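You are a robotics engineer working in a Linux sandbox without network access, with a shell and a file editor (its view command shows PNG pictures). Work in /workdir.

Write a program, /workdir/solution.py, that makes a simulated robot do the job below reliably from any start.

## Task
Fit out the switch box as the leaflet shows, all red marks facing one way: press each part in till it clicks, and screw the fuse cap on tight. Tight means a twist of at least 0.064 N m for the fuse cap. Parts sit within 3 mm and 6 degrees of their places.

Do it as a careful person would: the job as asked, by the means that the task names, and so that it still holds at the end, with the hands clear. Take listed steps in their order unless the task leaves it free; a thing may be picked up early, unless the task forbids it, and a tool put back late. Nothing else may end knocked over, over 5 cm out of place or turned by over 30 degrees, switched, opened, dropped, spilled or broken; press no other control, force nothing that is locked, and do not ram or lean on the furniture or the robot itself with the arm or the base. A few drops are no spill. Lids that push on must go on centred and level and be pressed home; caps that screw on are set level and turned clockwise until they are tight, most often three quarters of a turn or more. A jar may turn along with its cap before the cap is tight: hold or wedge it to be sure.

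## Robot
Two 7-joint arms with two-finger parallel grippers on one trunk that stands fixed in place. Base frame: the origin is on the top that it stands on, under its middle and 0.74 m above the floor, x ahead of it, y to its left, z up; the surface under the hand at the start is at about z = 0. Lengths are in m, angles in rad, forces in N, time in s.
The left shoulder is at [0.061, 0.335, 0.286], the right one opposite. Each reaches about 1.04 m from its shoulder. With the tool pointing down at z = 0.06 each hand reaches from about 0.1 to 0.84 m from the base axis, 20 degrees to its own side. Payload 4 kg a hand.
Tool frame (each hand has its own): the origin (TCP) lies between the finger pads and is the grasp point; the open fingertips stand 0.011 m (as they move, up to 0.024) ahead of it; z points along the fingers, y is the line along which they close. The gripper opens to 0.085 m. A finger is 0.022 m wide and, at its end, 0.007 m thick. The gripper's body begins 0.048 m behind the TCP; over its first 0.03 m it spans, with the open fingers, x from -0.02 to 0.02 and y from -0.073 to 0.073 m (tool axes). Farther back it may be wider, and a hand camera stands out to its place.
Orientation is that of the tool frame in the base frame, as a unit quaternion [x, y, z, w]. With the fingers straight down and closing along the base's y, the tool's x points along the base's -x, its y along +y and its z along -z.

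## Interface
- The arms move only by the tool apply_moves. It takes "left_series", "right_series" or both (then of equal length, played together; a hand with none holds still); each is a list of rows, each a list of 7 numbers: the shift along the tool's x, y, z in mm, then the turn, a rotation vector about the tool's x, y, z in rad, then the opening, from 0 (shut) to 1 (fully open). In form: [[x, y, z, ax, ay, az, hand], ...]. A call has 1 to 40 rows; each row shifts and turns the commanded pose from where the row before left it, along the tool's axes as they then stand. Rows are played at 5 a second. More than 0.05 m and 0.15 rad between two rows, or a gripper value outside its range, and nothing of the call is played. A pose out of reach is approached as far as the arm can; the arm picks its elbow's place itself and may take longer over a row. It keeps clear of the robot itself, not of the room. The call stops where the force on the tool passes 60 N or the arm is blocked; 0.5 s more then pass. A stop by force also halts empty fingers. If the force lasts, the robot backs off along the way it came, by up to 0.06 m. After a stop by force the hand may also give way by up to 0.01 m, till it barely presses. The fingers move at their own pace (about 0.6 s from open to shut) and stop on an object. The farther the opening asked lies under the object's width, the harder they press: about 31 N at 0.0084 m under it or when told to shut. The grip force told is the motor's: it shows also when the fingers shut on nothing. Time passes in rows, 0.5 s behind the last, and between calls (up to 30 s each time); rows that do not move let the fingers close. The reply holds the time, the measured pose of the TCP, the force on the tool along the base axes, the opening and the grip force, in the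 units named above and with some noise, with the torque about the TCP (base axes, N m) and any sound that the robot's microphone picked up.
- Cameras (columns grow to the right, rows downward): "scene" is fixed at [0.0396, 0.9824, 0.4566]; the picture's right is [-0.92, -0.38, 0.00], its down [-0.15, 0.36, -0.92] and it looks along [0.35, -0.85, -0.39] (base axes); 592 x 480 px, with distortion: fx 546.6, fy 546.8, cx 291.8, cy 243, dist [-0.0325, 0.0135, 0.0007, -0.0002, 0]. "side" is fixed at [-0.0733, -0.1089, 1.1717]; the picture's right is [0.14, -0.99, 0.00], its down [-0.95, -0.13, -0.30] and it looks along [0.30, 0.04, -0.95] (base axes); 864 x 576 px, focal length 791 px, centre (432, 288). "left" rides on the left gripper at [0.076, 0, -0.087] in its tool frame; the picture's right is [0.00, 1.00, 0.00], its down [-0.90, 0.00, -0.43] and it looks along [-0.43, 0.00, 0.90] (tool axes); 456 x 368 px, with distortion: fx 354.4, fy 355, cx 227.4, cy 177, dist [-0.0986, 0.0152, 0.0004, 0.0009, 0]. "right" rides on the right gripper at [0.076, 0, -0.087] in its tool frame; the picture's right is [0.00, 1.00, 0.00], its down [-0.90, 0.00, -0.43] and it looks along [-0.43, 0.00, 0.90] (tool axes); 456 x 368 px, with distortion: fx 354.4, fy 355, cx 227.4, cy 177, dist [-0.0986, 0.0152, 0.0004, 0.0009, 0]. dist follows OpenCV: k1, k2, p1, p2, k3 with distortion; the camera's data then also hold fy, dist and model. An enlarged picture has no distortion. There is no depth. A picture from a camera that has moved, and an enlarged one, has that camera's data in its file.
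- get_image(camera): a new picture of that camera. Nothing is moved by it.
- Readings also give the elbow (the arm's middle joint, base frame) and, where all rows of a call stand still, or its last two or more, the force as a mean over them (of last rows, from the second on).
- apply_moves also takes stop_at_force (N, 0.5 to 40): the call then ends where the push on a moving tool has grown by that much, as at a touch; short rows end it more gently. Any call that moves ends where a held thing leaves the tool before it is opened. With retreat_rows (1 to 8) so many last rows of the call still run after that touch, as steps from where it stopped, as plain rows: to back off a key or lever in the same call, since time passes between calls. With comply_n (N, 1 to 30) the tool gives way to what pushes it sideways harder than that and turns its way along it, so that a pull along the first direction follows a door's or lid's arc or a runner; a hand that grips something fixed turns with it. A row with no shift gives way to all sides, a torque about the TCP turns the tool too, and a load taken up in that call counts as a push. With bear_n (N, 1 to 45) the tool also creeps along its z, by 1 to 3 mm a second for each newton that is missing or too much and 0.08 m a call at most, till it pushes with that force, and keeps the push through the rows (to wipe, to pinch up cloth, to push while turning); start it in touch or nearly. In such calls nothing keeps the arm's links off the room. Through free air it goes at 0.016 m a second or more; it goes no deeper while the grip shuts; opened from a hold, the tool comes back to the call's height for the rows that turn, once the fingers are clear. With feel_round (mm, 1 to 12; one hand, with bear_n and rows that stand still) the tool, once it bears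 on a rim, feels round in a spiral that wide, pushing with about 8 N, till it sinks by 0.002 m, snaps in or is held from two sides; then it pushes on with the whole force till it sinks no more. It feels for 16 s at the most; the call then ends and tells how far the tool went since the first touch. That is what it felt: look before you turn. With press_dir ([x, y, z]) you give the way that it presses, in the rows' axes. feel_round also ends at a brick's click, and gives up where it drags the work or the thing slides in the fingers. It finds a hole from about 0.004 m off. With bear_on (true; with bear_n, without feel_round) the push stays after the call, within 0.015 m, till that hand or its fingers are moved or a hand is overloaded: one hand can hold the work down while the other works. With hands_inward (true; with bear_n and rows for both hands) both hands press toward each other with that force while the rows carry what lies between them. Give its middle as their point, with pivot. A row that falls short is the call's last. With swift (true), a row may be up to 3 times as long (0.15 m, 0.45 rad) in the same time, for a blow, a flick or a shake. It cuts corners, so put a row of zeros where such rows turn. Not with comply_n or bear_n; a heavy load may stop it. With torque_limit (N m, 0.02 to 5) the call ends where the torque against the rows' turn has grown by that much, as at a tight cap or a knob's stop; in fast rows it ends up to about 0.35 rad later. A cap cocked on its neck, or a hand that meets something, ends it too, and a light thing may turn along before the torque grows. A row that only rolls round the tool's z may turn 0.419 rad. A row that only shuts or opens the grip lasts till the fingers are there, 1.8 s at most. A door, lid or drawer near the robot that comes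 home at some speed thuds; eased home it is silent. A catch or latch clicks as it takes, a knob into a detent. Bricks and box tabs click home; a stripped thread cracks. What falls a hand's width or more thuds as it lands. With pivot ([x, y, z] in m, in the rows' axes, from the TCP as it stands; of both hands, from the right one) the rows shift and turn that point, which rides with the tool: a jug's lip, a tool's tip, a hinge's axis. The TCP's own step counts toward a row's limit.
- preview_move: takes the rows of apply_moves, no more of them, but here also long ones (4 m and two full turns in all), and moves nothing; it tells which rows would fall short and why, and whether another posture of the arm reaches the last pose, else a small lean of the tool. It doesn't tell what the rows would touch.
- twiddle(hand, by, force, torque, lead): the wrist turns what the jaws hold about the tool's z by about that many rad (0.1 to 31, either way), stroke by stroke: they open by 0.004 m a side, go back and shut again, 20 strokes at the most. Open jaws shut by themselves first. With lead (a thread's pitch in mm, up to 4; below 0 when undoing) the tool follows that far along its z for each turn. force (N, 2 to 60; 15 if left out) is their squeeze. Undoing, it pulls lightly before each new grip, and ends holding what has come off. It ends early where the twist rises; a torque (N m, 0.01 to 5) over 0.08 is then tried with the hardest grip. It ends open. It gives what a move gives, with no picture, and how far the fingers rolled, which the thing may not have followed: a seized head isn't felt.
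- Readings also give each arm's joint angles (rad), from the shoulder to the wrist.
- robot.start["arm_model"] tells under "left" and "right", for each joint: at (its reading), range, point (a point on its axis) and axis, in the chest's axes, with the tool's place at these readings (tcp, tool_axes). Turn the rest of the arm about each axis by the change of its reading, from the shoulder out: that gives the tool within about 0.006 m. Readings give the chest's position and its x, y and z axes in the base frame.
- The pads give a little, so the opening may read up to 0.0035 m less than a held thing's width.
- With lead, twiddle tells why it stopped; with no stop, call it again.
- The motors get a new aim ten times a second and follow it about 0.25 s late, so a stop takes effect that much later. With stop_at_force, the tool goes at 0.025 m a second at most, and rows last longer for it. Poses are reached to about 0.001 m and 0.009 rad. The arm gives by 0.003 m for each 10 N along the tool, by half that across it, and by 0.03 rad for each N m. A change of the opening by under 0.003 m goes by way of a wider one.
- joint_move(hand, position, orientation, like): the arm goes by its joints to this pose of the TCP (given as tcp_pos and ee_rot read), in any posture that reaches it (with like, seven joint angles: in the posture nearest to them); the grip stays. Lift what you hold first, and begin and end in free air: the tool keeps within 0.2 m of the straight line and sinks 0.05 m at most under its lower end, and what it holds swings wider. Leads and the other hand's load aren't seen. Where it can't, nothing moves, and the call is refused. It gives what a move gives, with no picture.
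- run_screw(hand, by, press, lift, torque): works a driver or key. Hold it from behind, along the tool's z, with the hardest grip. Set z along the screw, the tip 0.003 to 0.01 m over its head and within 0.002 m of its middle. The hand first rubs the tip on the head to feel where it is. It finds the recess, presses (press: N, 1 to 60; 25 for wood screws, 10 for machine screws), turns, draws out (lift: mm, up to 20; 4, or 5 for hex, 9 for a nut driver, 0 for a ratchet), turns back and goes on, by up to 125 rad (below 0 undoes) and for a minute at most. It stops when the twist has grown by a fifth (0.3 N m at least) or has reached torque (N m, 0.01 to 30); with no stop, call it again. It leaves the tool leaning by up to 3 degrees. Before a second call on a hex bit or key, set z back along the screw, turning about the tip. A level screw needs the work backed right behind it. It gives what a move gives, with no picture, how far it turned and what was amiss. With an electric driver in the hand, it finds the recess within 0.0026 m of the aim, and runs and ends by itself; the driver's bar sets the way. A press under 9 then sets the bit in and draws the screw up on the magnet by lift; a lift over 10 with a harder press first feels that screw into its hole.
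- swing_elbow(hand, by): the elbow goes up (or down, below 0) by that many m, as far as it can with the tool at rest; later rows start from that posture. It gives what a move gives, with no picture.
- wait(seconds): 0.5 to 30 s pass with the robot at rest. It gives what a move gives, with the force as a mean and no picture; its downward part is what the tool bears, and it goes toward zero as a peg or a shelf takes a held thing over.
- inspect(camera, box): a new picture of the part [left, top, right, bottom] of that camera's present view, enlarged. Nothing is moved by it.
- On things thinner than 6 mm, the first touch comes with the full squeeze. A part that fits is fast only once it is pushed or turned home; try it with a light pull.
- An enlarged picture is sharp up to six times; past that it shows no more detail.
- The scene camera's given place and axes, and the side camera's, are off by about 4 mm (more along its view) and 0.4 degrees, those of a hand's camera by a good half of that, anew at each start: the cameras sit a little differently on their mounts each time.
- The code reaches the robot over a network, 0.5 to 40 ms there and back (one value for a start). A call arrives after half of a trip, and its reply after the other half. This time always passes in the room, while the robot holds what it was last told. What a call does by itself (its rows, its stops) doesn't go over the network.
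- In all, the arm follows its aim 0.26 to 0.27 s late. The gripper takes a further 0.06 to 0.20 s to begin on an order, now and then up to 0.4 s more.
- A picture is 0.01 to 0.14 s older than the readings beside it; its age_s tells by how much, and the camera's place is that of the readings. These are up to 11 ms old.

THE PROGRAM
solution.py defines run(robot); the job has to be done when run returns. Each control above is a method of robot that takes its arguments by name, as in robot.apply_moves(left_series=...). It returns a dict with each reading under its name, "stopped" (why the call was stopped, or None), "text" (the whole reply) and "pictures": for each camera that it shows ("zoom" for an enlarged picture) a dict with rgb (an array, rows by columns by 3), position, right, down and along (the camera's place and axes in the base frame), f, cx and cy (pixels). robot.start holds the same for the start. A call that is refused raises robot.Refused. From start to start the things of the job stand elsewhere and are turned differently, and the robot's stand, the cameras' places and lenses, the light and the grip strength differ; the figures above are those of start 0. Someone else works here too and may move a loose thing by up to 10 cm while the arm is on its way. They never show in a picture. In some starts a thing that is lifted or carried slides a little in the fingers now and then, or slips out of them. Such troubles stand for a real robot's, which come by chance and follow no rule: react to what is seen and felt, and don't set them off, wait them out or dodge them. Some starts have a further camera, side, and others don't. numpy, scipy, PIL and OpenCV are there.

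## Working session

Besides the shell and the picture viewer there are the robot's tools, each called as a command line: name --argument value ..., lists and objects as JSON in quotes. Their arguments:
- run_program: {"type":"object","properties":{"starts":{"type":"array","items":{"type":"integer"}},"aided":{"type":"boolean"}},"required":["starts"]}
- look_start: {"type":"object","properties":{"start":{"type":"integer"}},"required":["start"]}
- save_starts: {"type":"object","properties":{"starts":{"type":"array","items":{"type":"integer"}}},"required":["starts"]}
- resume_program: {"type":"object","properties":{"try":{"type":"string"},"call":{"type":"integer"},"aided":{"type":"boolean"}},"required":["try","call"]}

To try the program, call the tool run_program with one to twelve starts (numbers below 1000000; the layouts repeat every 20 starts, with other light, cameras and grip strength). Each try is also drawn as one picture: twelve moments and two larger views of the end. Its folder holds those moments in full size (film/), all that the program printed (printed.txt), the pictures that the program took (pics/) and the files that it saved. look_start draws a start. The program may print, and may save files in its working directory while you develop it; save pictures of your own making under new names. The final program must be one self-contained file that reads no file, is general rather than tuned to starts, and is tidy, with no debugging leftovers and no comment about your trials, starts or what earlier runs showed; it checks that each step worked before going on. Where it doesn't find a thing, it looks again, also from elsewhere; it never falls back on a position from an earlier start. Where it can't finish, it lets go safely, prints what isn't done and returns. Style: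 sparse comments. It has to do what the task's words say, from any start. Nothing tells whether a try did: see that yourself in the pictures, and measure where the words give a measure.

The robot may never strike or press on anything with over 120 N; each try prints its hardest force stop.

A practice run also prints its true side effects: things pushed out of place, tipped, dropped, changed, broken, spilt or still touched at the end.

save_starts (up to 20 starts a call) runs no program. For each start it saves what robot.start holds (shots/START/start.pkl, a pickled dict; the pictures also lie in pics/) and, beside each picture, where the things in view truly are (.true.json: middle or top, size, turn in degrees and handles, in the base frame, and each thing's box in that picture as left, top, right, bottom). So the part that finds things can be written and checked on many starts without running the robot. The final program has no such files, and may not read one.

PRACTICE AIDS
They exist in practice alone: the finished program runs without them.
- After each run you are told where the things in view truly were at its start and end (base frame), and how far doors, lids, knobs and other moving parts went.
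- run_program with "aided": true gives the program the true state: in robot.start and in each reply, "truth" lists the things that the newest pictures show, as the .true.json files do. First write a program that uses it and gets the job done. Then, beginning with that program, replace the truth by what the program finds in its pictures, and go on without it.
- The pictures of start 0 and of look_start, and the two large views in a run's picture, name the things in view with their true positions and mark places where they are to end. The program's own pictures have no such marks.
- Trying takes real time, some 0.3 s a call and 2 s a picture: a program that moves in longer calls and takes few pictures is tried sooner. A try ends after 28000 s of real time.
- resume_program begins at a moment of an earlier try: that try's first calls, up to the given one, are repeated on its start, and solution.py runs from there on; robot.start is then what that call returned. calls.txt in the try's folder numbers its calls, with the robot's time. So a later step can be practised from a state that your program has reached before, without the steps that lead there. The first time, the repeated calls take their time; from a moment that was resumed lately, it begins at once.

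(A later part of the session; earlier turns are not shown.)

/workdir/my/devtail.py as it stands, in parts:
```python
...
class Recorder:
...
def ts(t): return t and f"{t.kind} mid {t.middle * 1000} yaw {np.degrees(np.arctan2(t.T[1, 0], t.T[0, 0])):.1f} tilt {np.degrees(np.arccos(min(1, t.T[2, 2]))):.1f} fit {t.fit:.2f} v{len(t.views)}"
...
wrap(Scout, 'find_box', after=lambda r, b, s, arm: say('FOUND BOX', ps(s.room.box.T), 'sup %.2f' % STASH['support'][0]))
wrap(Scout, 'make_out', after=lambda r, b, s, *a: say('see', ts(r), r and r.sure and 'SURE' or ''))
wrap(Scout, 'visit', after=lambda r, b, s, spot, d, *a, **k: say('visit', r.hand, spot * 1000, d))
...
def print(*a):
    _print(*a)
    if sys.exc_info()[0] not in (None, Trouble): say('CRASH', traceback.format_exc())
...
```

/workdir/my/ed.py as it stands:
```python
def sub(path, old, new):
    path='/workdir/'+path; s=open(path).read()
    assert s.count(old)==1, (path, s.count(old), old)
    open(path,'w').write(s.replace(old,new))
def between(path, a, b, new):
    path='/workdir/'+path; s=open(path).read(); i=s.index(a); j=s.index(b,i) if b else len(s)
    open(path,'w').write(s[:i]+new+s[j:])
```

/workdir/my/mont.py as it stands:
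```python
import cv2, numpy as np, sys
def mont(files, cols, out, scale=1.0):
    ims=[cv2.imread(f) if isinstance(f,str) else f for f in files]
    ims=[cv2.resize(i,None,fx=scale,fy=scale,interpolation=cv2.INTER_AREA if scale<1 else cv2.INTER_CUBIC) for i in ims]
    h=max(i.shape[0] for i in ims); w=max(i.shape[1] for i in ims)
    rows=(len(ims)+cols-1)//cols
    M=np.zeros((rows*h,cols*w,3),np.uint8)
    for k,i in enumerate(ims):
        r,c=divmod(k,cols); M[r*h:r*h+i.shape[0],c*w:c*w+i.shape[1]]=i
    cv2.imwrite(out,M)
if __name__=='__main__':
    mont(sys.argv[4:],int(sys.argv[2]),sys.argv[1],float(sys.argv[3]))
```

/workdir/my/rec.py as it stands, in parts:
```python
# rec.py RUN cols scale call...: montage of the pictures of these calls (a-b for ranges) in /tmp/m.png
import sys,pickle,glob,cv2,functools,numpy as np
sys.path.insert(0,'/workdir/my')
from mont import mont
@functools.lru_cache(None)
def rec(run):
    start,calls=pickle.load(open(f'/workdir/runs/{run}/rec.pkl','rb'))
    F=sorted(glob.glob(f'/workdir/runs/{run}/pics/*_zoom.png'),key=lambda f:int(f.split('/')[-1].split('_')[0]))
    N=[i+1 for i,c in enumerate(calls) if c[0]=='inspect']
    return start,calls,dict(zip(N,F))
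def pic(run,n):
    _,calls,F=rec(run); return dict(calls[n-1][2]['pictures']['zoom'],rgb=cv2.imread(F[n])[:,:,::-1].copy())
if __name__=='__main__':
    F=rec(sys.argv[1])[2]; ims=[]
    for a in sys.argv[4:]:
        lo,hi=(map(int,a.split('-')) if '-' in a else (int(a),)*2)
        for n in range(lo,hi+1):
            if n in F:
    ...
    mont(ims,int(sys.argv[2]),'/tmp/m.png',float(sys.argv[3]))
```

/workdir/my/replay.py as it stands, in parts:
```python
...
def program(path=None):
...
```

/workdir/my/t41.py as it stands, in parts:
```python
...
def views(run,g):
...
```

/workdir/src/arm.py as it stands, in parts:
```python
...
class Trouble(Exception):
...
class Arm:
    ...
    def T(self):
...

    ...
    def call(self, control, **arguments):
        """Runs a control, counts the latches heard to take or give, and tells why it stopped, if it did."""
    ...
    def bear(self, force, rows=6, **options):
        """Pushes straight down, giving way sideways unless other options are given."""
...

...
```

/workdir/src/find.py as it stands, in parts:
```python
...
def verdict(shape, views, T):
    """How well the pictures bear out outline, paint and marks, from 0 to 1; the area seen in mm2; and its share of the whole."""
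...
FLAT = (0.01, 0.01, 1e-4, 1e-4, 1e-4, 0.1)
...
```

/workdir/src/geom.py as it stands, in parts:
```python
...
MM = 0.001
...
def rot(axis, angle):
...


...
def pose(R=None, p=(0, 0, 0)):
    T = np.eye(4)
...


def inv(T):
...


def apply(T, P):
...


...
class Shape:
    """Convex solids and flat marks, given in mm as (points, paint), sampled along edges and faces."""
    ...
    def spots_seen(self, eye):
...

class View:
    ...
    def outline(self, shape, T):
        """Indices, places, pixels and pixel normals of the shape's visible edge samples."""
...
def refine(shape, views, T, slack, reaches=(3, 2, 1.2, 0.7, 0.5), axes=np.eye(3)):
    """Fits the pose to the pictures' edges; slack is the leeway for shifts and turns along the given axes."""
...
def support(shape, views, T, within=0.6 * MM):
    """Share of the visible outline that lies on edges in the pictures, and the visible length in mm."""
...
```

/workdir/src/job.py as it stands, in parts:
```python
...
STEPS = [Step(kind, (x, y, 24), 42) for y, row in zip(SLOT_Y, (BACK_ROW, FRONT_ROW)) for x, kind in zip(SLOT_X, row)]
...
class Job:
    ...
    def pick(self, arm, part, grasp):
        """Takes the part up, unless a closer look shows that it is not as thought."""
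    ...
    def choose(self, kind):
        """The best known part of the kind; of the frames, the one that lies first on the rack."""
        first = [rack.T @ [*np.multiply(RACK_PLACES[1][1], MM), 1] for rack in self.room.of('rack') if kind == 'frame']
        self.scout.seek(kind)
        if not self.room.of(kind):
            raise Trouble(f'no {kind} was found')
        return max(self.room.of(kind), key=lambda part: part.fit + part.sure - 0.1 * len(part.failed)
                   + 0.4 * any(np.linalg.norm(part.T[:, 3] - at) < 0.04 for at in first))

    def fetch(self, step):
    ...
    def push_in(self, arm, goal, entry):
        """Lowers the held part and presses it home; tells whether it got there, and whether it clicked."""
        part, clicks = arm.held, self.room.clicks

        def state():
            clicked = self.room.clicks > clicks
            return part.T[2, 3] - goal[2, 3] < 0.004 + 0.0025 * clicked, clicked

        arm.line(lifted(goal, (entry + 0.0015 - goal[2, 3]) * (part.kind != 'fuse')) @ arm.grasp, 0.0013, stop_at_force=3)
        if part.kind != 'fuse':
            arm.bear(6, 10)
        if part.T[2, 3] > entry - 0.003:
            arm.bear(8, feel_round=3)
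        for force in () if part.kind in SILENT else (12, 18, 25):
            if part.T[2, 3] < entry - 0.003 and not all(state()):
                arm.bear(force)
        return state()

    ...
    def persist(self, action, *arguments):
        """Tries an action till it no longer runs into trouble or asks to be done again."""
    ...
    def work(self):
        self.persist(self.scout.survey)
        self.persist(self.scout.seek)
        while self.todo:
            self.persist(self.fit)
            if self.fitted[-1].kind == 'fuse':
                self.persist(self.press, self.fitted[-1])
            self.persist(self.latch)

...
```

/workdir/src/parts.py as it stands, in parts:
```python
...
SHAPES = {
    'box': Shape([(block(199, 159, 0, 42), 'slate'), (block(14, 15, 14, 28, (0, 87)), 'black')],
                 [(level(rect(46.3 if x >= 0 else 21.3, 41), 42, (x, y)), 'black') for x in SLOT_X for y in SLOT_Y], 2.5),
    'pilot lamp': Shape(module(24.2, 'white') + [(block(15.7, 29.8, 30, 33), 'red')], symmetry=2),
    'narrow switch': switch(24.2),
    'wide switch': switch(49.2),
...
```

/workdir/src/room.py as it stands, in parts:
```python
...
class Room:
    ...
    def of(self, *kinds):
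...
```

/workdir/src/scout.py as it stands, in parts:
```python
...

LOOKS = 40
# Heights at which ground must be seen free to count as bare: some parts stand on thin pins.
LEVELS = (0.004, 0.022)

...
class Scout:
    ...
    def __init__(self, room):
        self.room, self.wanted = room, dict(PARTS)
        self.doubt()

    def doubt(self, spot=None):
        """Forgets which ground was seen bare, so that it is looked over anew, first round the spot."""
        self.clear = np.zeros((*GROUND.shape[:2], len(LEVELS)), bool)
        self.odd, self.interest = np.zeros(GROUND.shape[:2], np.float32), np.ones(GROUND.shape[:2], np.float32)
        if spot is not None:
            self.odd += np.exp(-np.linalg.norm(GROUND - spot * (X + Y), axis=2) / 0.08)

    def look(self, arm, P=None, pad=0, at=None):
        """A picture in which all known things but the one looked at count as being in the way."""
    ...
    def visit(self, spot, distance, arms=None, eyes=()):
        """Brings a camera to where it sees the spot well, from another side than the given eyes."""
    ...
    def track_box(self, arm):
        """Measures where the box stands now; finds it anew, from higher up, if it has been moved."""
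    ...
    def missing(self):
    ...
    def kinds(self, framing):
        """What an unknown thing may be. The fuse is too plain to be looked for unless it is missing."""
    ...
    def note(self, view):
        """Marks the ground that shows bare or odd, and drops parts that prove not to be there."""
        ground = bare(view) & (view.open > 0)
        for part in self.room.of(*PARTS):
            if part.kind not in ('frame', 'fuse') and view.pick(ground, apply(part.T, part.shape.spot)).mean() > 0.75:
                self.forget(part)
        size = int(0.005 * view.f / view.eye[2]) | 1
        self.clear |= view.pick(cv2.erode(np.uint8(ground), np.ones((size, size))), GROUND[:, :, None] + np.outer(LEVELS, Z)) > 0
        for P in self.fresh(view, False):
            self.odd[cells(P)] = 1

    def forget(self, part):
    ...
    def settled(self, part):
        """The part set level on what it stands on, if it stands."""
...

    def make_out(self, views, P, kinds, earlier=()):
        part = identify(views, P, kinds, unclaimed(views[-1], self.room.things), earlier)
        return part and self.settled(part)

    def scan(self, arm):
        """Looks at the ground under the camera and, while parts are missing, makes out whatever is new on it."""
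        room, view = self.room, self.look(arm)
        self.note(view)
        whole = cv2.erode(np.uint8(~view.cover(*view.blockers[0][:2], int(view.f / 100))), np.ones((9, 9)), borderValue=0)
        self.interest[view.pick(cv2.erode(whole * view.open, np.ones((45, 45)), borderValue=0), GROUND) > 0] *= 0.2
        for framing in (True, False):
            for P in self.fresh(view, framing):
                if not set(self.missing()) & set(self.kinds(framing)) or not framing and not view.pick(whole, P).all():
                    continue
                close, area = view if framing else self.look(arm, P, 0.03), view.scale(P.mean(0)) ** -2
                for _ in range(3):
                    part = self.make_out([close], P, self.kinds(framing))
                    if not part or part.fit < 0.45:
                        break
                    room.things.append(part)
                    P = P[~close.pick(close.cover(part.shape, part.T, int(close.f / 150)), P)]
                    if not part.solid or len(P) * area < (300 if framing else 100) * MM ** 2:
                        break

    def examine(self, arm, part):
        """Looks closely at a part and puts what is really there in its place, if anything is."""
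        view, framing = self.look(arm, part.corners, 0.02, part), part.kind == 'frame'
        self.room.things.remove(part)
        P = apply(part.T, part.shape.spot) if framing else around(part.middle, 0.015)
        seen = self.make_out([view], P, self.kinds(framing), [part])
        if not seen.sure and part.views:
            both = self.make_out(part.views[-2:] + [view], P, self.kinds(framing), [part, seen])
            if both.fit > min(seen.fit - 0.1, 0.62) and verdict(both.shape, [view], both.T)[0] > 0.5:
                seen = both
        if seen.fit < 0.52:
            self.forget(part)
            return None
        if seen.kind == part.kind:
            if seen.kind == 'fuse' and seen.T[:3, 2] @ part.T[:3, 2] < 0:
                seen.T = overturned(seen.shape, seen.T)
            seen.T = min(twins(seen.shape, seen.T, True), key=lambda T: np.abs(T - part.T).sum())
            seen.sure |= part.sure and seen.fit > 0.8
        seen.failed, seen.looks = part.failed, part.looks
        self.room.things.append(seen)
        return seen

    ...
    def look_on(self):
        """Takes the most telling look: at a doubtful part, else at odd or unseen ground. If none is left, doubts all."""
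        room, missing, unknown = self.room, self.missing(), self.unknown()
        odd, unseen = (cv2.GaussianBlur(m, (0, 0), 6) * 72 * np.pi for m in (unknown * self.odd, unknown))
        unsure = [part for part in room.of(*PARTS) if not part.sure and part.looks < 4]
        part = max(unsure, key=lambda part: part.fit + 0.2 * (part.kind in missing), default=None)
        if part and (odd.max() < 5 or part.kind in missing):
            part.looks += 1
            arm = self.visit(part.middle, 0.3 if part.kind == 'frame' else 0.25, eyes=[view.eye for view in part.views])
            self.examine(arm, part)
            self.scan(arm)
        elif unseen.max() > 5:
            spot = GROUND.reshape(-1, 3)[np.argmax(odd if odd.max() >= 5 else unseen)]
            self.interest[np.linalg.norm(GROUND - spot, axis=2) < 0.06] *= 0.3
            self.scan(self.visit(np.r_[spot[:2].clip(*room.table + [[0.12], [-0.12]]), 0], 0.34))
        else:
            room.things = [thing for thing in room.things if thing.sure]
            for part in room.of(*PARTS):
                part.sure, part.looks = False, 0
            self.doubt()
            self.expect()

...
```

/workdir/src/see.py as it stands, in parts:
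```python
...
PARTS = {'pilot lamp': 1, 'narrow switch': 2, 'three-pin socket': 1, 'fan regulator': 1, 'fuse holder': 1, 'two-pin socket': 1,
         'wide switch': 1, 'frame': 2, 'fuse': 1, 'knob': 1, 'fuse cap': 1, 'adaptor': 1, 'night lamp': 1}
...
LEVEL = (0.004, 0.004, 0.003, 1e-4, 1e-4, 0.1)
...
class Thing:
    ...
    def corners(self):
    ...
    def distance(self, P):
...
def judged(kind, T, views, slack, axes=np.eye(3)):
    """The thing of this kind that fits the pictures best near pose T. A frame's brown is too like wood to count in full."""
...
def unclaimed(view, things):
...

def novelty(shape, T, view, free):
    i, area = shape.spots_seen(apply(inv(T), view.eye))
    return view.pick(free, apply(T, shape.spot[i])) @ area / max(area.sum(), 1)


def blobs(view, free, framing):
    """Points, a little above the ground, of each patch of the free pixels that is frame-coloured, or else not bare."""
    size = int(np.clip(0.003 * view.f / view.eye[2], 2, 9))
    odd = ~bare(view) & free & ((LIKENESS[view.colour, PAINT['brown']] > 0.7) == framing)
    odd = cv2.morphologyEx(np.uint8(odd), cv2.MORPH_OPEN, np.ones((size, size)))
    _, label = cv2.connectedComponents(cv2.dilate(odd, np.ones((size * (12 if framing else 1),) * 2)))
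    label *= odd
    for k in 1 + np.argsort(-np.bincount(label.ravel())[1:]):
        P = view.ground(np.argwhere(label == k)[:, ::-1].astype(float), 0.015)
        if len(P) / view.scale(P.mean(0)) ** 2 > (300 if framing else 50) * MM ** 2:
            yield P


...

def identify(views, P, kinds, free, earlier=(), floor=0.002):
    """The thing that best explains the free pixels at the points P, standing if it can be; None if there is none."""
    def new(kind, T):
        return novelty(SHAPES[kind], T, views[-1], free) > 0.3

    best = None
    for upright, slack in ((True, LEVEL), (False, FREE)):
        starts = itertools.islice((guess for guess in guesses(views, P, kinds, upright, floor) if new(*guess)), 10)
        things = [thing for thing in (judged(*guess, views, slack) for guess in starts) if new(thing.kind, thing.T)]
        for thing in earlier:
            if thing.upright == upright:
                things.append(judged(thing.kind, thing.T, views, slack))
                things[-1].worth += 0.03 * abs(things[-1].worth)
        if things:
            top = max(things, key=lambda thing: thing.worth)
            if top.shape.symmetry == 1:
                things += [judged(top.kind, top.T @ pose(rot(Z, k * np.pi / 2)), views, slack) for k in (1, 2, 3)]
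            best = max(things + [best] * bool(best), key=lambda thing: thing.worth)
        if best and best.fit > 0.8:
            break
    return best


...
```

View /tmp/m.png

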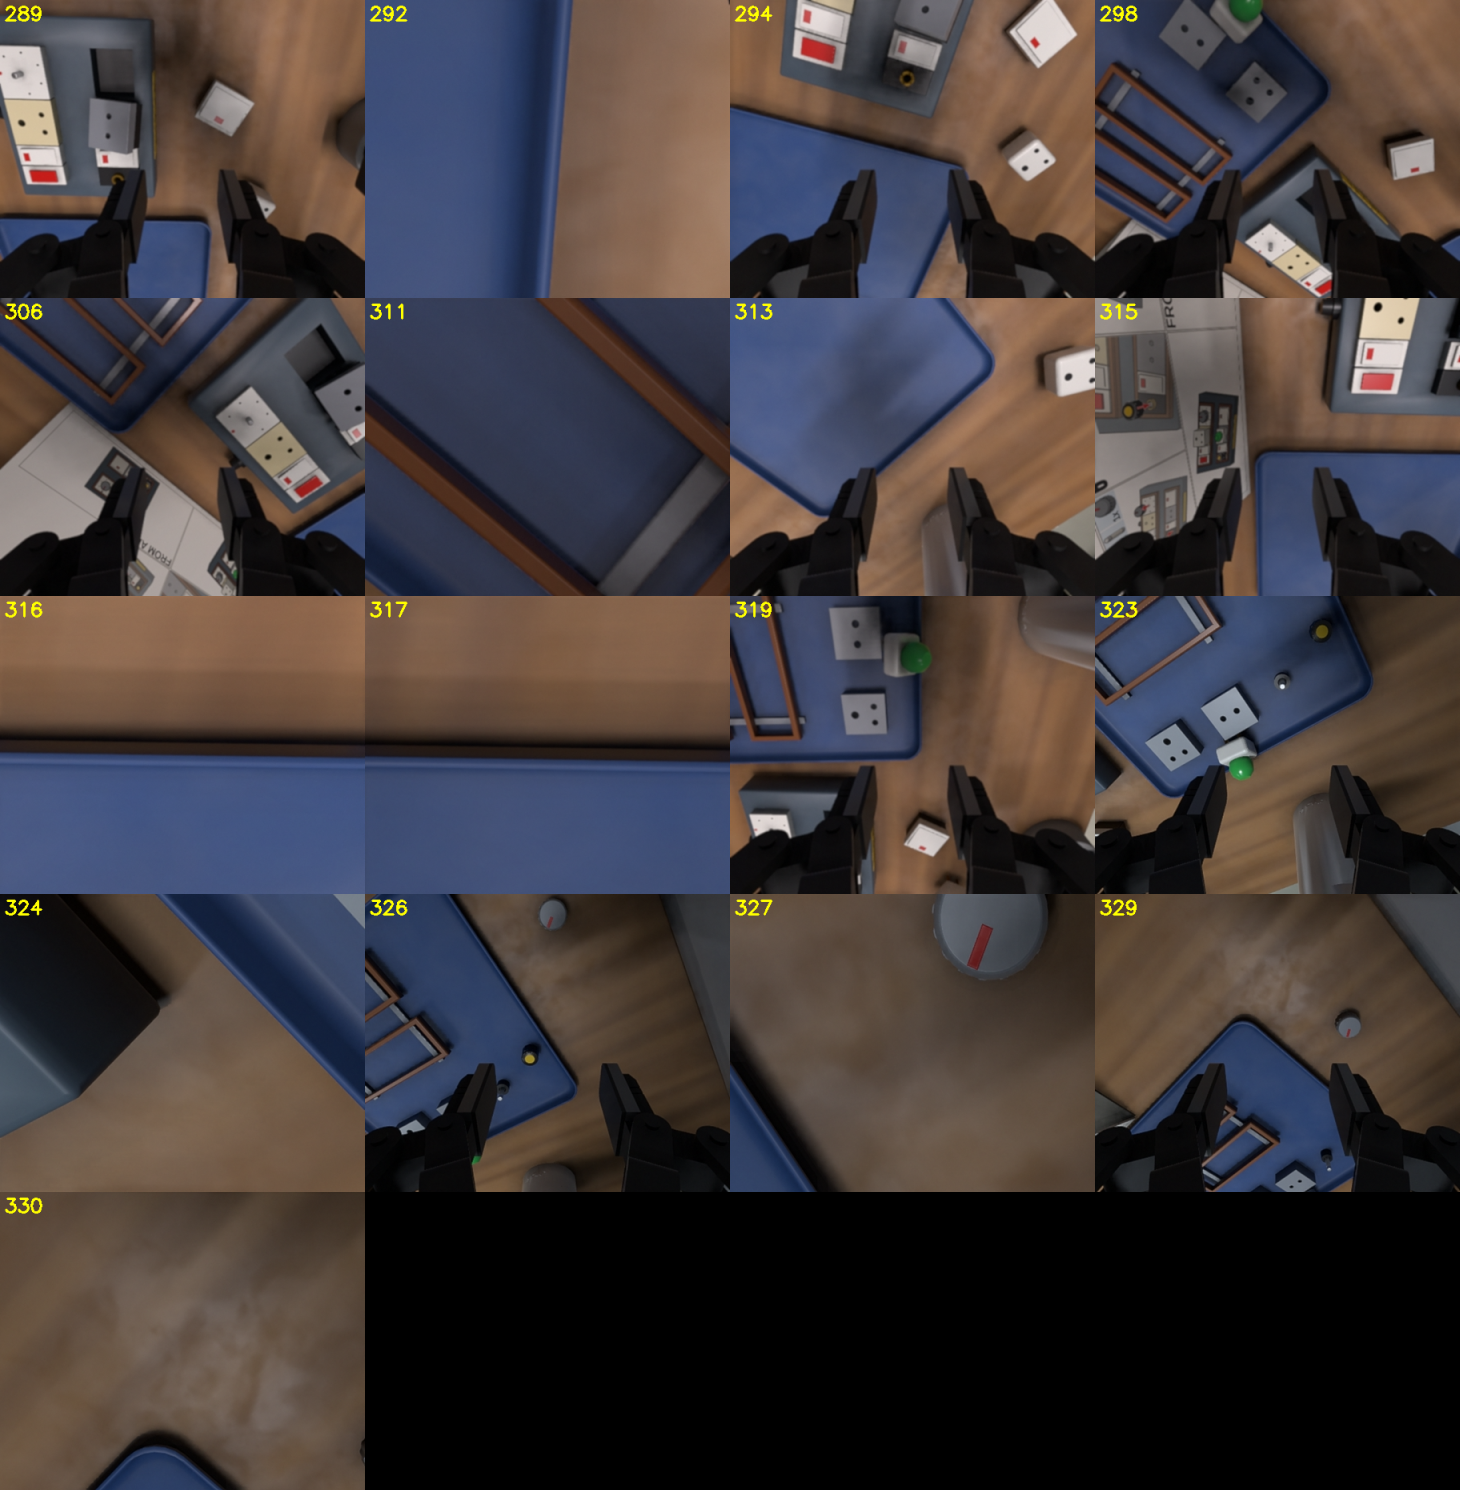

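```bash
cd /workdir/my && python3 - <<'E'
from ed import *
E='src/see.py'
between(E,'def novelty','def blobs','''def skin(shape, T, view):
    """Points just under the faces that the view shows, and the share of each."""
    i, area = shape.spots_seen(apply(inv(T), view.eye))
    return apply(T, shape.spot[i] - 0.0015 * shape.normal[i]), area / max(area.sum(), 1)


''')
between(E,'def identify','    best = None','''def identify(views, P, kinds, new, earlier, floor):
    """The new thing that best explains what shows at the points P, standing if it can be; None if there is none."""
''')
S='src/scout.py'
between(S,'    def make_out','    def scan','''    def make_out(self, views, P, kinds, earlier=(), floor=0):
        """The part at the points P that is neither a known thing nor a piece of the box, if there is one."""
        view, box = views[-1], self.room.box
        boxless = unclaimed(view, [thing for thing in self.room.things if thing is not box])
        free = boxless & unclaimed(view, [box])

        def new(kind, T):
            P, share = skin(SHAPES[kind], T, view)
            return (view.pick(free, P) | view.pick(boxless, P) & (P[:, 2] > BOX_TOP) & (box.distance(P) > 0)) @ share > 0.3

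        part = identify(views, P, kinds, new, earlier, floor + 0.002)
        if part:
            P, share = skin(part.shape, part.T, view)
            return self.settled(part) if (box.distance(P) < 0) @ share < 0.5 else None

    def scan_box(self):
        """Looks for a missing part on top of the box."""
        box, eyes = self.room.box, list(self.box_looks)
        self.box_looks.append(box.middle)
        arm = self.visit(box.middle + 0.03 * Z, 0.32, eyes=eyes)
        view = self.look(arm, box.corners, 0.02, box)
        self.box_looks[-1] = view.eye
        if self.track_box(arm):
            top = apply(box.T, np.mgrid[-100:101:4, -80:81:4, 60:61].reshape(3, -1).T * MM)
            part = self.make_out([view], top, self.missing(), floor=BOX_TOP + 0.004)
            self.room.things += [part] if part and part.fit > 0.5 else []
        self.scan(arm)

''')
between(S,'        seen = self.make_out([view], P, self.kinds(framing), [part])','            self.forget(part)\n            return None','''        floor = part.corners[:, 2].min() * (part.corners[:, 2].min() > 0.02)
        seen = self.make_out([view], P, self.kinds(framing), [part], floor)
        if seen and not seen.sure and part.views:
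            both = self.make_out(part.views[-2:] + [view], P, self.kinds(framing), [part, seen], floor)
            if not both or both.fit > min(seen.fit - 0.1, 0.62) and verdict(both.shape, [view], both.T)[0] > 0.5:
                seen = both
        if not seen or seen.fit < 0.52:
''')
sub(S,'''        if spot is not None:
            self.odd +=''','''        self.box_looks = []
        if spot is not None:
            self.odd +=''')
sub(S,'''        elif unseen.max() > 5:
''','''        elif self.box_used and len(self.box_looks) < 1 + (odd.max() < 5) + (unseen.max() < 5):
            self.scan_box()
        elif unseen.max() > 5:
''')
sub(S,"self.room, self.wanted = room, dict(PARTS)","self.room, self.wanted, self.box_used = room, dict(PARTS), False")
sub(S,"LOOKS = 40\n","LOOKS = 40\nBOX_TOP = 0.042\n")
J='src/job.py'
sub(J,'''        if not self.room.of(kind):
            raise Trouble(f'no {kind} was found')
        return max(self.room.of(kind), key=lambda part: part.fit + part.sure - 0.1 * len(part.failed)
                   + 0.4 * any(np.linalg.norm(part.T[:, 3] - at) < 0.04 for at in first))
''','''        parts = [part for part in self.room.of(kind) if part.sure]
        if not parts:
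            raise Trouble(f'no {kind} was found')
        return max(parts, key=lambda part: part.fit - 0.1 * len(part.failed) + any(np.linalg.norm(part.T[:, 3] - at) < 0.04 for at in first))
''')
sub(J,"        self.persist(self.scout.seek)\n","        self.persist(self.scout.seek)\n        self.scout.box_used = True\n")
sub(J,"arm.bear(6, 10)","arm.bear(7, 14)")
E
cat > t42.py <<'E'
# box-top search on recorded pictures: t42.py RUN stop call...
import sys,time
from t41 import *
run=sys.argv[1]
g=program(); globals().update({k:v for k,v in g.items() if not k.startswith('__')})
start,calls,F=R.rec(run)
class Rb: pass
r=Rb(); r.start=start; g['REC']=Recorder.__new__(Recorder); g['REC'].__dict__.update(n=0,t=0,truth=[])
job=Job(r); room=job.room
want=set(map(int,sys.argv[3:]))
for n,k,rd,make in views(run,g):
    if n not in want: continue
    t=[t for t in rd['truth'] if t['name']=='switch box'][0]
    room.box=box=Thing('box',pose(rot(Z,np.radians(t['yaw'])),np.r_[t['centre'][:2],0])@pose(p=[0,-0.008,0])); room.things=[box]
    for st in STEPS[:int(sys.argv[2])]:
        sh=SHAPES[st.kind]; box.shape=Shape(box.shape.solids+[(p+st.seat,c) for p,c in sh.solids],box.shape.marks+[(p+st.seat,c) for p,c in sh.marks],2)
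    v=make(); box.T=refine(box.shape,[v],box.T,FLAT)
    top = apply(box.T, np.mgrid[-100:101:4, -80:81:4, 60:61].reshape(3, -1).T * MM)
    for kind in ('two-pin socket','narrow switch','wide switch','pilot lamp','fuse holder','knob','fuse','frame','adaptor','fuse cap'):
        t0=time.time(); p=job.scout.make_out([v],top,[kind],floor=0.046); print(n,kind,ts(p),p and p.sure,'%.1fs'%(time.time()-t0))
E
export OMP_NUM_THREADS=1 OPENBLAS_NUM_THREADS=1; python3 t42.py 027_start60 6 289 306
```

```text
Traceback (most recent call last):
  File "/workdir/my/t42.py", line 6, in <module>
    start,calls,F=R.rec(run)
                  ~~~~~^^^^^
  File "/workdir/my/rec.py", line 7, in rec
    start,calls=pickle.load(open(f'/workdir/runs/{run}/rec.pkl','rb'))
                            ~~~~^^^^^^^^^^^^^^^^^^^^^^^^^^^^^^^^^^^^^
FileNotFoundError: [Errno 2] No such file or directory: '/workdir/runs/<function run at 0x7ff795f0c720>/rec.pkl'
```

```bash
cd /workdir/my && sed -i 's/^run=sys.argv\[1\]/RUN=sys.argv[1]/; s/R.rec(run)/R.rec(RUN)/; s/views(run,g)/views(RUN,g)/' t42.py && export OMP_NUM_THREADS=1 OPENBLAS_NUM_THREADS=1; python3 t42.py 027_start60 6 289 306
```

```text
Traceback (most recent call last):
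  File "/workdir/my/t42.py", line 20, in <module>
    t0=time.time(); p=job.scout.make_out([v],top,[kind],floor=0.046); print(n,kind,ts(p),p and p.sure,'%.1fs'%(time.time()-t0))
                      ~~~~~~~~~~~~~~~~~~^^^^^^^^^^^^^^^^^^^^^^^^^^^^
  File "/tmp/dev_2041.py", line 1865, in g
    if after: after(r, b, *a, **k)
              ~~~~~^^^^^^^^^^^^^^^
TypeError: <lambda>() got an unexpected keyword argument 'floor'
```

```bash
cd /workdir/my && sed -i "s/lambda r, b, s, \*a: say('see'/lambda r, b, s, *a, **k: say('see'/" devtail.py && export OMP_NUM_THREADS=1 OPENBLAS_NUM_THREADS=1; python3 t42.py 027_start60 6 289 306
```

```text
289 two-pin socket two-pin socket mid [311.6 -31.5  57. ] yaw 81.6 tilt 0.0 fit 0.61 v1 False 1.2s
289 narrow switch narrow switch mid [381.6  -0.8  74.8] yaw -88.9 tilt 39.1 fit 0.66 v1 False 1.8s
289 wide switch wide switch mid [302.2 -34.8  75.6] yaw -95.1 tilt 153.5 fit 0.58 v1 False 2.0s
289 pilot lamp pilot lamp mid [305.2 -82.6  75.3] yaw 176.8 tilt 153.8 fit 0.63 v1 False 1.1s
289 fuse holder fuse holder mid [305.7 -82.3  74.5] yaw 177.0 tilt 153.8 fit 0.66 v1 False 1.2s
289 knob knob mid [295.6 -39.6  64. ] yaw -93.0 tilt 82.2 fit 0.70 v1 False 2.1s
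289 fuse fuse mid [394.5  -6.8  60.8] yaw -16.6 tilt 46.0 fit 0.88 v1 False 0.2s
289 frame frame mid [455.5  14.4  54.4] yaw 88.5 tilt 9.4 fit 0.36 v1 False 0.3s
289 adaptor adaptor mid [390.5 -86.1  79.8] yaw -177.3 tilt 137.8 fit 0.81 v1 False 2.1s
289 fuse cap fuse cap mid [283.7 -18.2  62.4] yaw 104.8 tilt 114.4 fit 0.68 v1 False 0.3s
306 two-pin socket two-pin socket mid [312.8 -35.2  57. ] yaw 85.7 tilt 0.0 fit 0.60 v1 False 1.1s
306 narrow switch narrow switch mid [ 392.9 -115.4   62.5] yaw -64.2 tilt 97.5 fit 0.62 v1 False 2.0s
306 wide switch wide switch mid [308.6 -92.6  84.9] yaw -153.4 tilt 118.1 fit 0.66 v1 False 1.9s
306 pilot lamp pilot lamp mid [396.5   4.5  70.5] yaw 89.4 tilt 0.0 fit 0.57 v1 False 1.0s
306 fuse holder fuse holder mid [315.6 -88.6  73.1] yaw 16.1 tilt 127.3 fit 0.61 v1 False 1.1s
306 knob knob mid [325.5 -43.9  64.4] yaw -134.4 tilt 88.9 fit 0.68 v1 False 1.9s
306 fuse fuse mid [397.5  -5.7  56.6] yaw 68.8 tilt 97.9 fit 0.92 v1 False 0.2s
306 frame frame mid [330.3  50.6  59. ] yaw 176.3 tilt 0.0 fit 0.21 v1 False 0.2s
306 adaptor adaptor mid [ 390.  -106.2   73. ] yaw 177.4 tilt 60.3 fit 0.60 v1 False 2.0s
306 fuse cap fuse cap mid [307.3 -96.1  61. ] yaw 144.1 tilt 118.6 fit 0.67 v1 False 0.3s
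```

```bash
cd /workdir/my && cat >> t42.py <<'E'
    t=[t for t in rd['truth'] if t['name'].startswith('two-pin')][0]
    T=pose(rot(Z,np.radians(t['yaw'])),np.array(t['centre'])-SHAPES['two-pin socket'].middle); j=judged('two-pin socket',T,[v],LEVEL); print('true',t['centre'],t['tilt'],ts(j),support(j.shape,[v],j.T))
    im=cv2.resize(v.rgb[:,:,::-1].astype(np.uint8),None,fx=2,fy=2)
    for sh,TT,c in ((box.shape,box.T,(0,255,0)),(j.shape,j.T,(0,0,255))):
        for u in v.outline(sh,TT)[2]: cv2.circle(im,tuple(int(x) for x in (u+0.5)*2),1,c,-1)
    cv2.imwrite(f'/tmp/o{n}.png',im); print(im.shape)
E
sed -i "s/for kind in ('two-pin socket','narrow switch'/for kind in () if os.getenv('Q') else ('two-pin socket','narrow switch'/" t42.py; export OMP_NUM_THREADS=1 OPENBLAS_NUM_THREADS=1; Q=1 python3 t42.py 027_start60 6 289 306; python3 - <<'E'
import sys; sys.path.insert(0,'/workdir/my')
import rec as R
s,c,F=R.rec('027_start60')
import numpy as np
# pictures with the whole box in view
for n in F:
    if n>287:
        r=c[n-1][2]; t=[t for t in r.get('truth',[]) if t['name']=='switch box']; p=r['pictures']['zoom']
        if t and 'box' in t[0]:
            d=np.array(t[0]['centre'])-p['position']; u=d@p['right']/(d@p['along']); v=d@p['down']/(d@p['along'])
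            if abs(u)<0.3 and -0.35<v<0.1 and c[n-1][1]['box'][2]-c[n-1][1]['box'][0]>400: print(n,end=' ')
E
```

```text
true [0.308, -0.03, 0.057] 25 two-pin socket mid [305.7 -31.3  58.8] yaw -97.9 tilt 0.0 fit 0.47 v1 (np.float64(0.39269927045177816), np.float64(375.4334655982402))
(746, 912, 3)
true [0.308, -0.03, 0.057] 25 two-pin socket mid [308.9 -30.5  56.3] yaw -97.8 tilt 0.0 fit 0.44 v1 (np.float64(0.3274185944959804), np.float64(341.050916561622))
(746, 912, 3)
```

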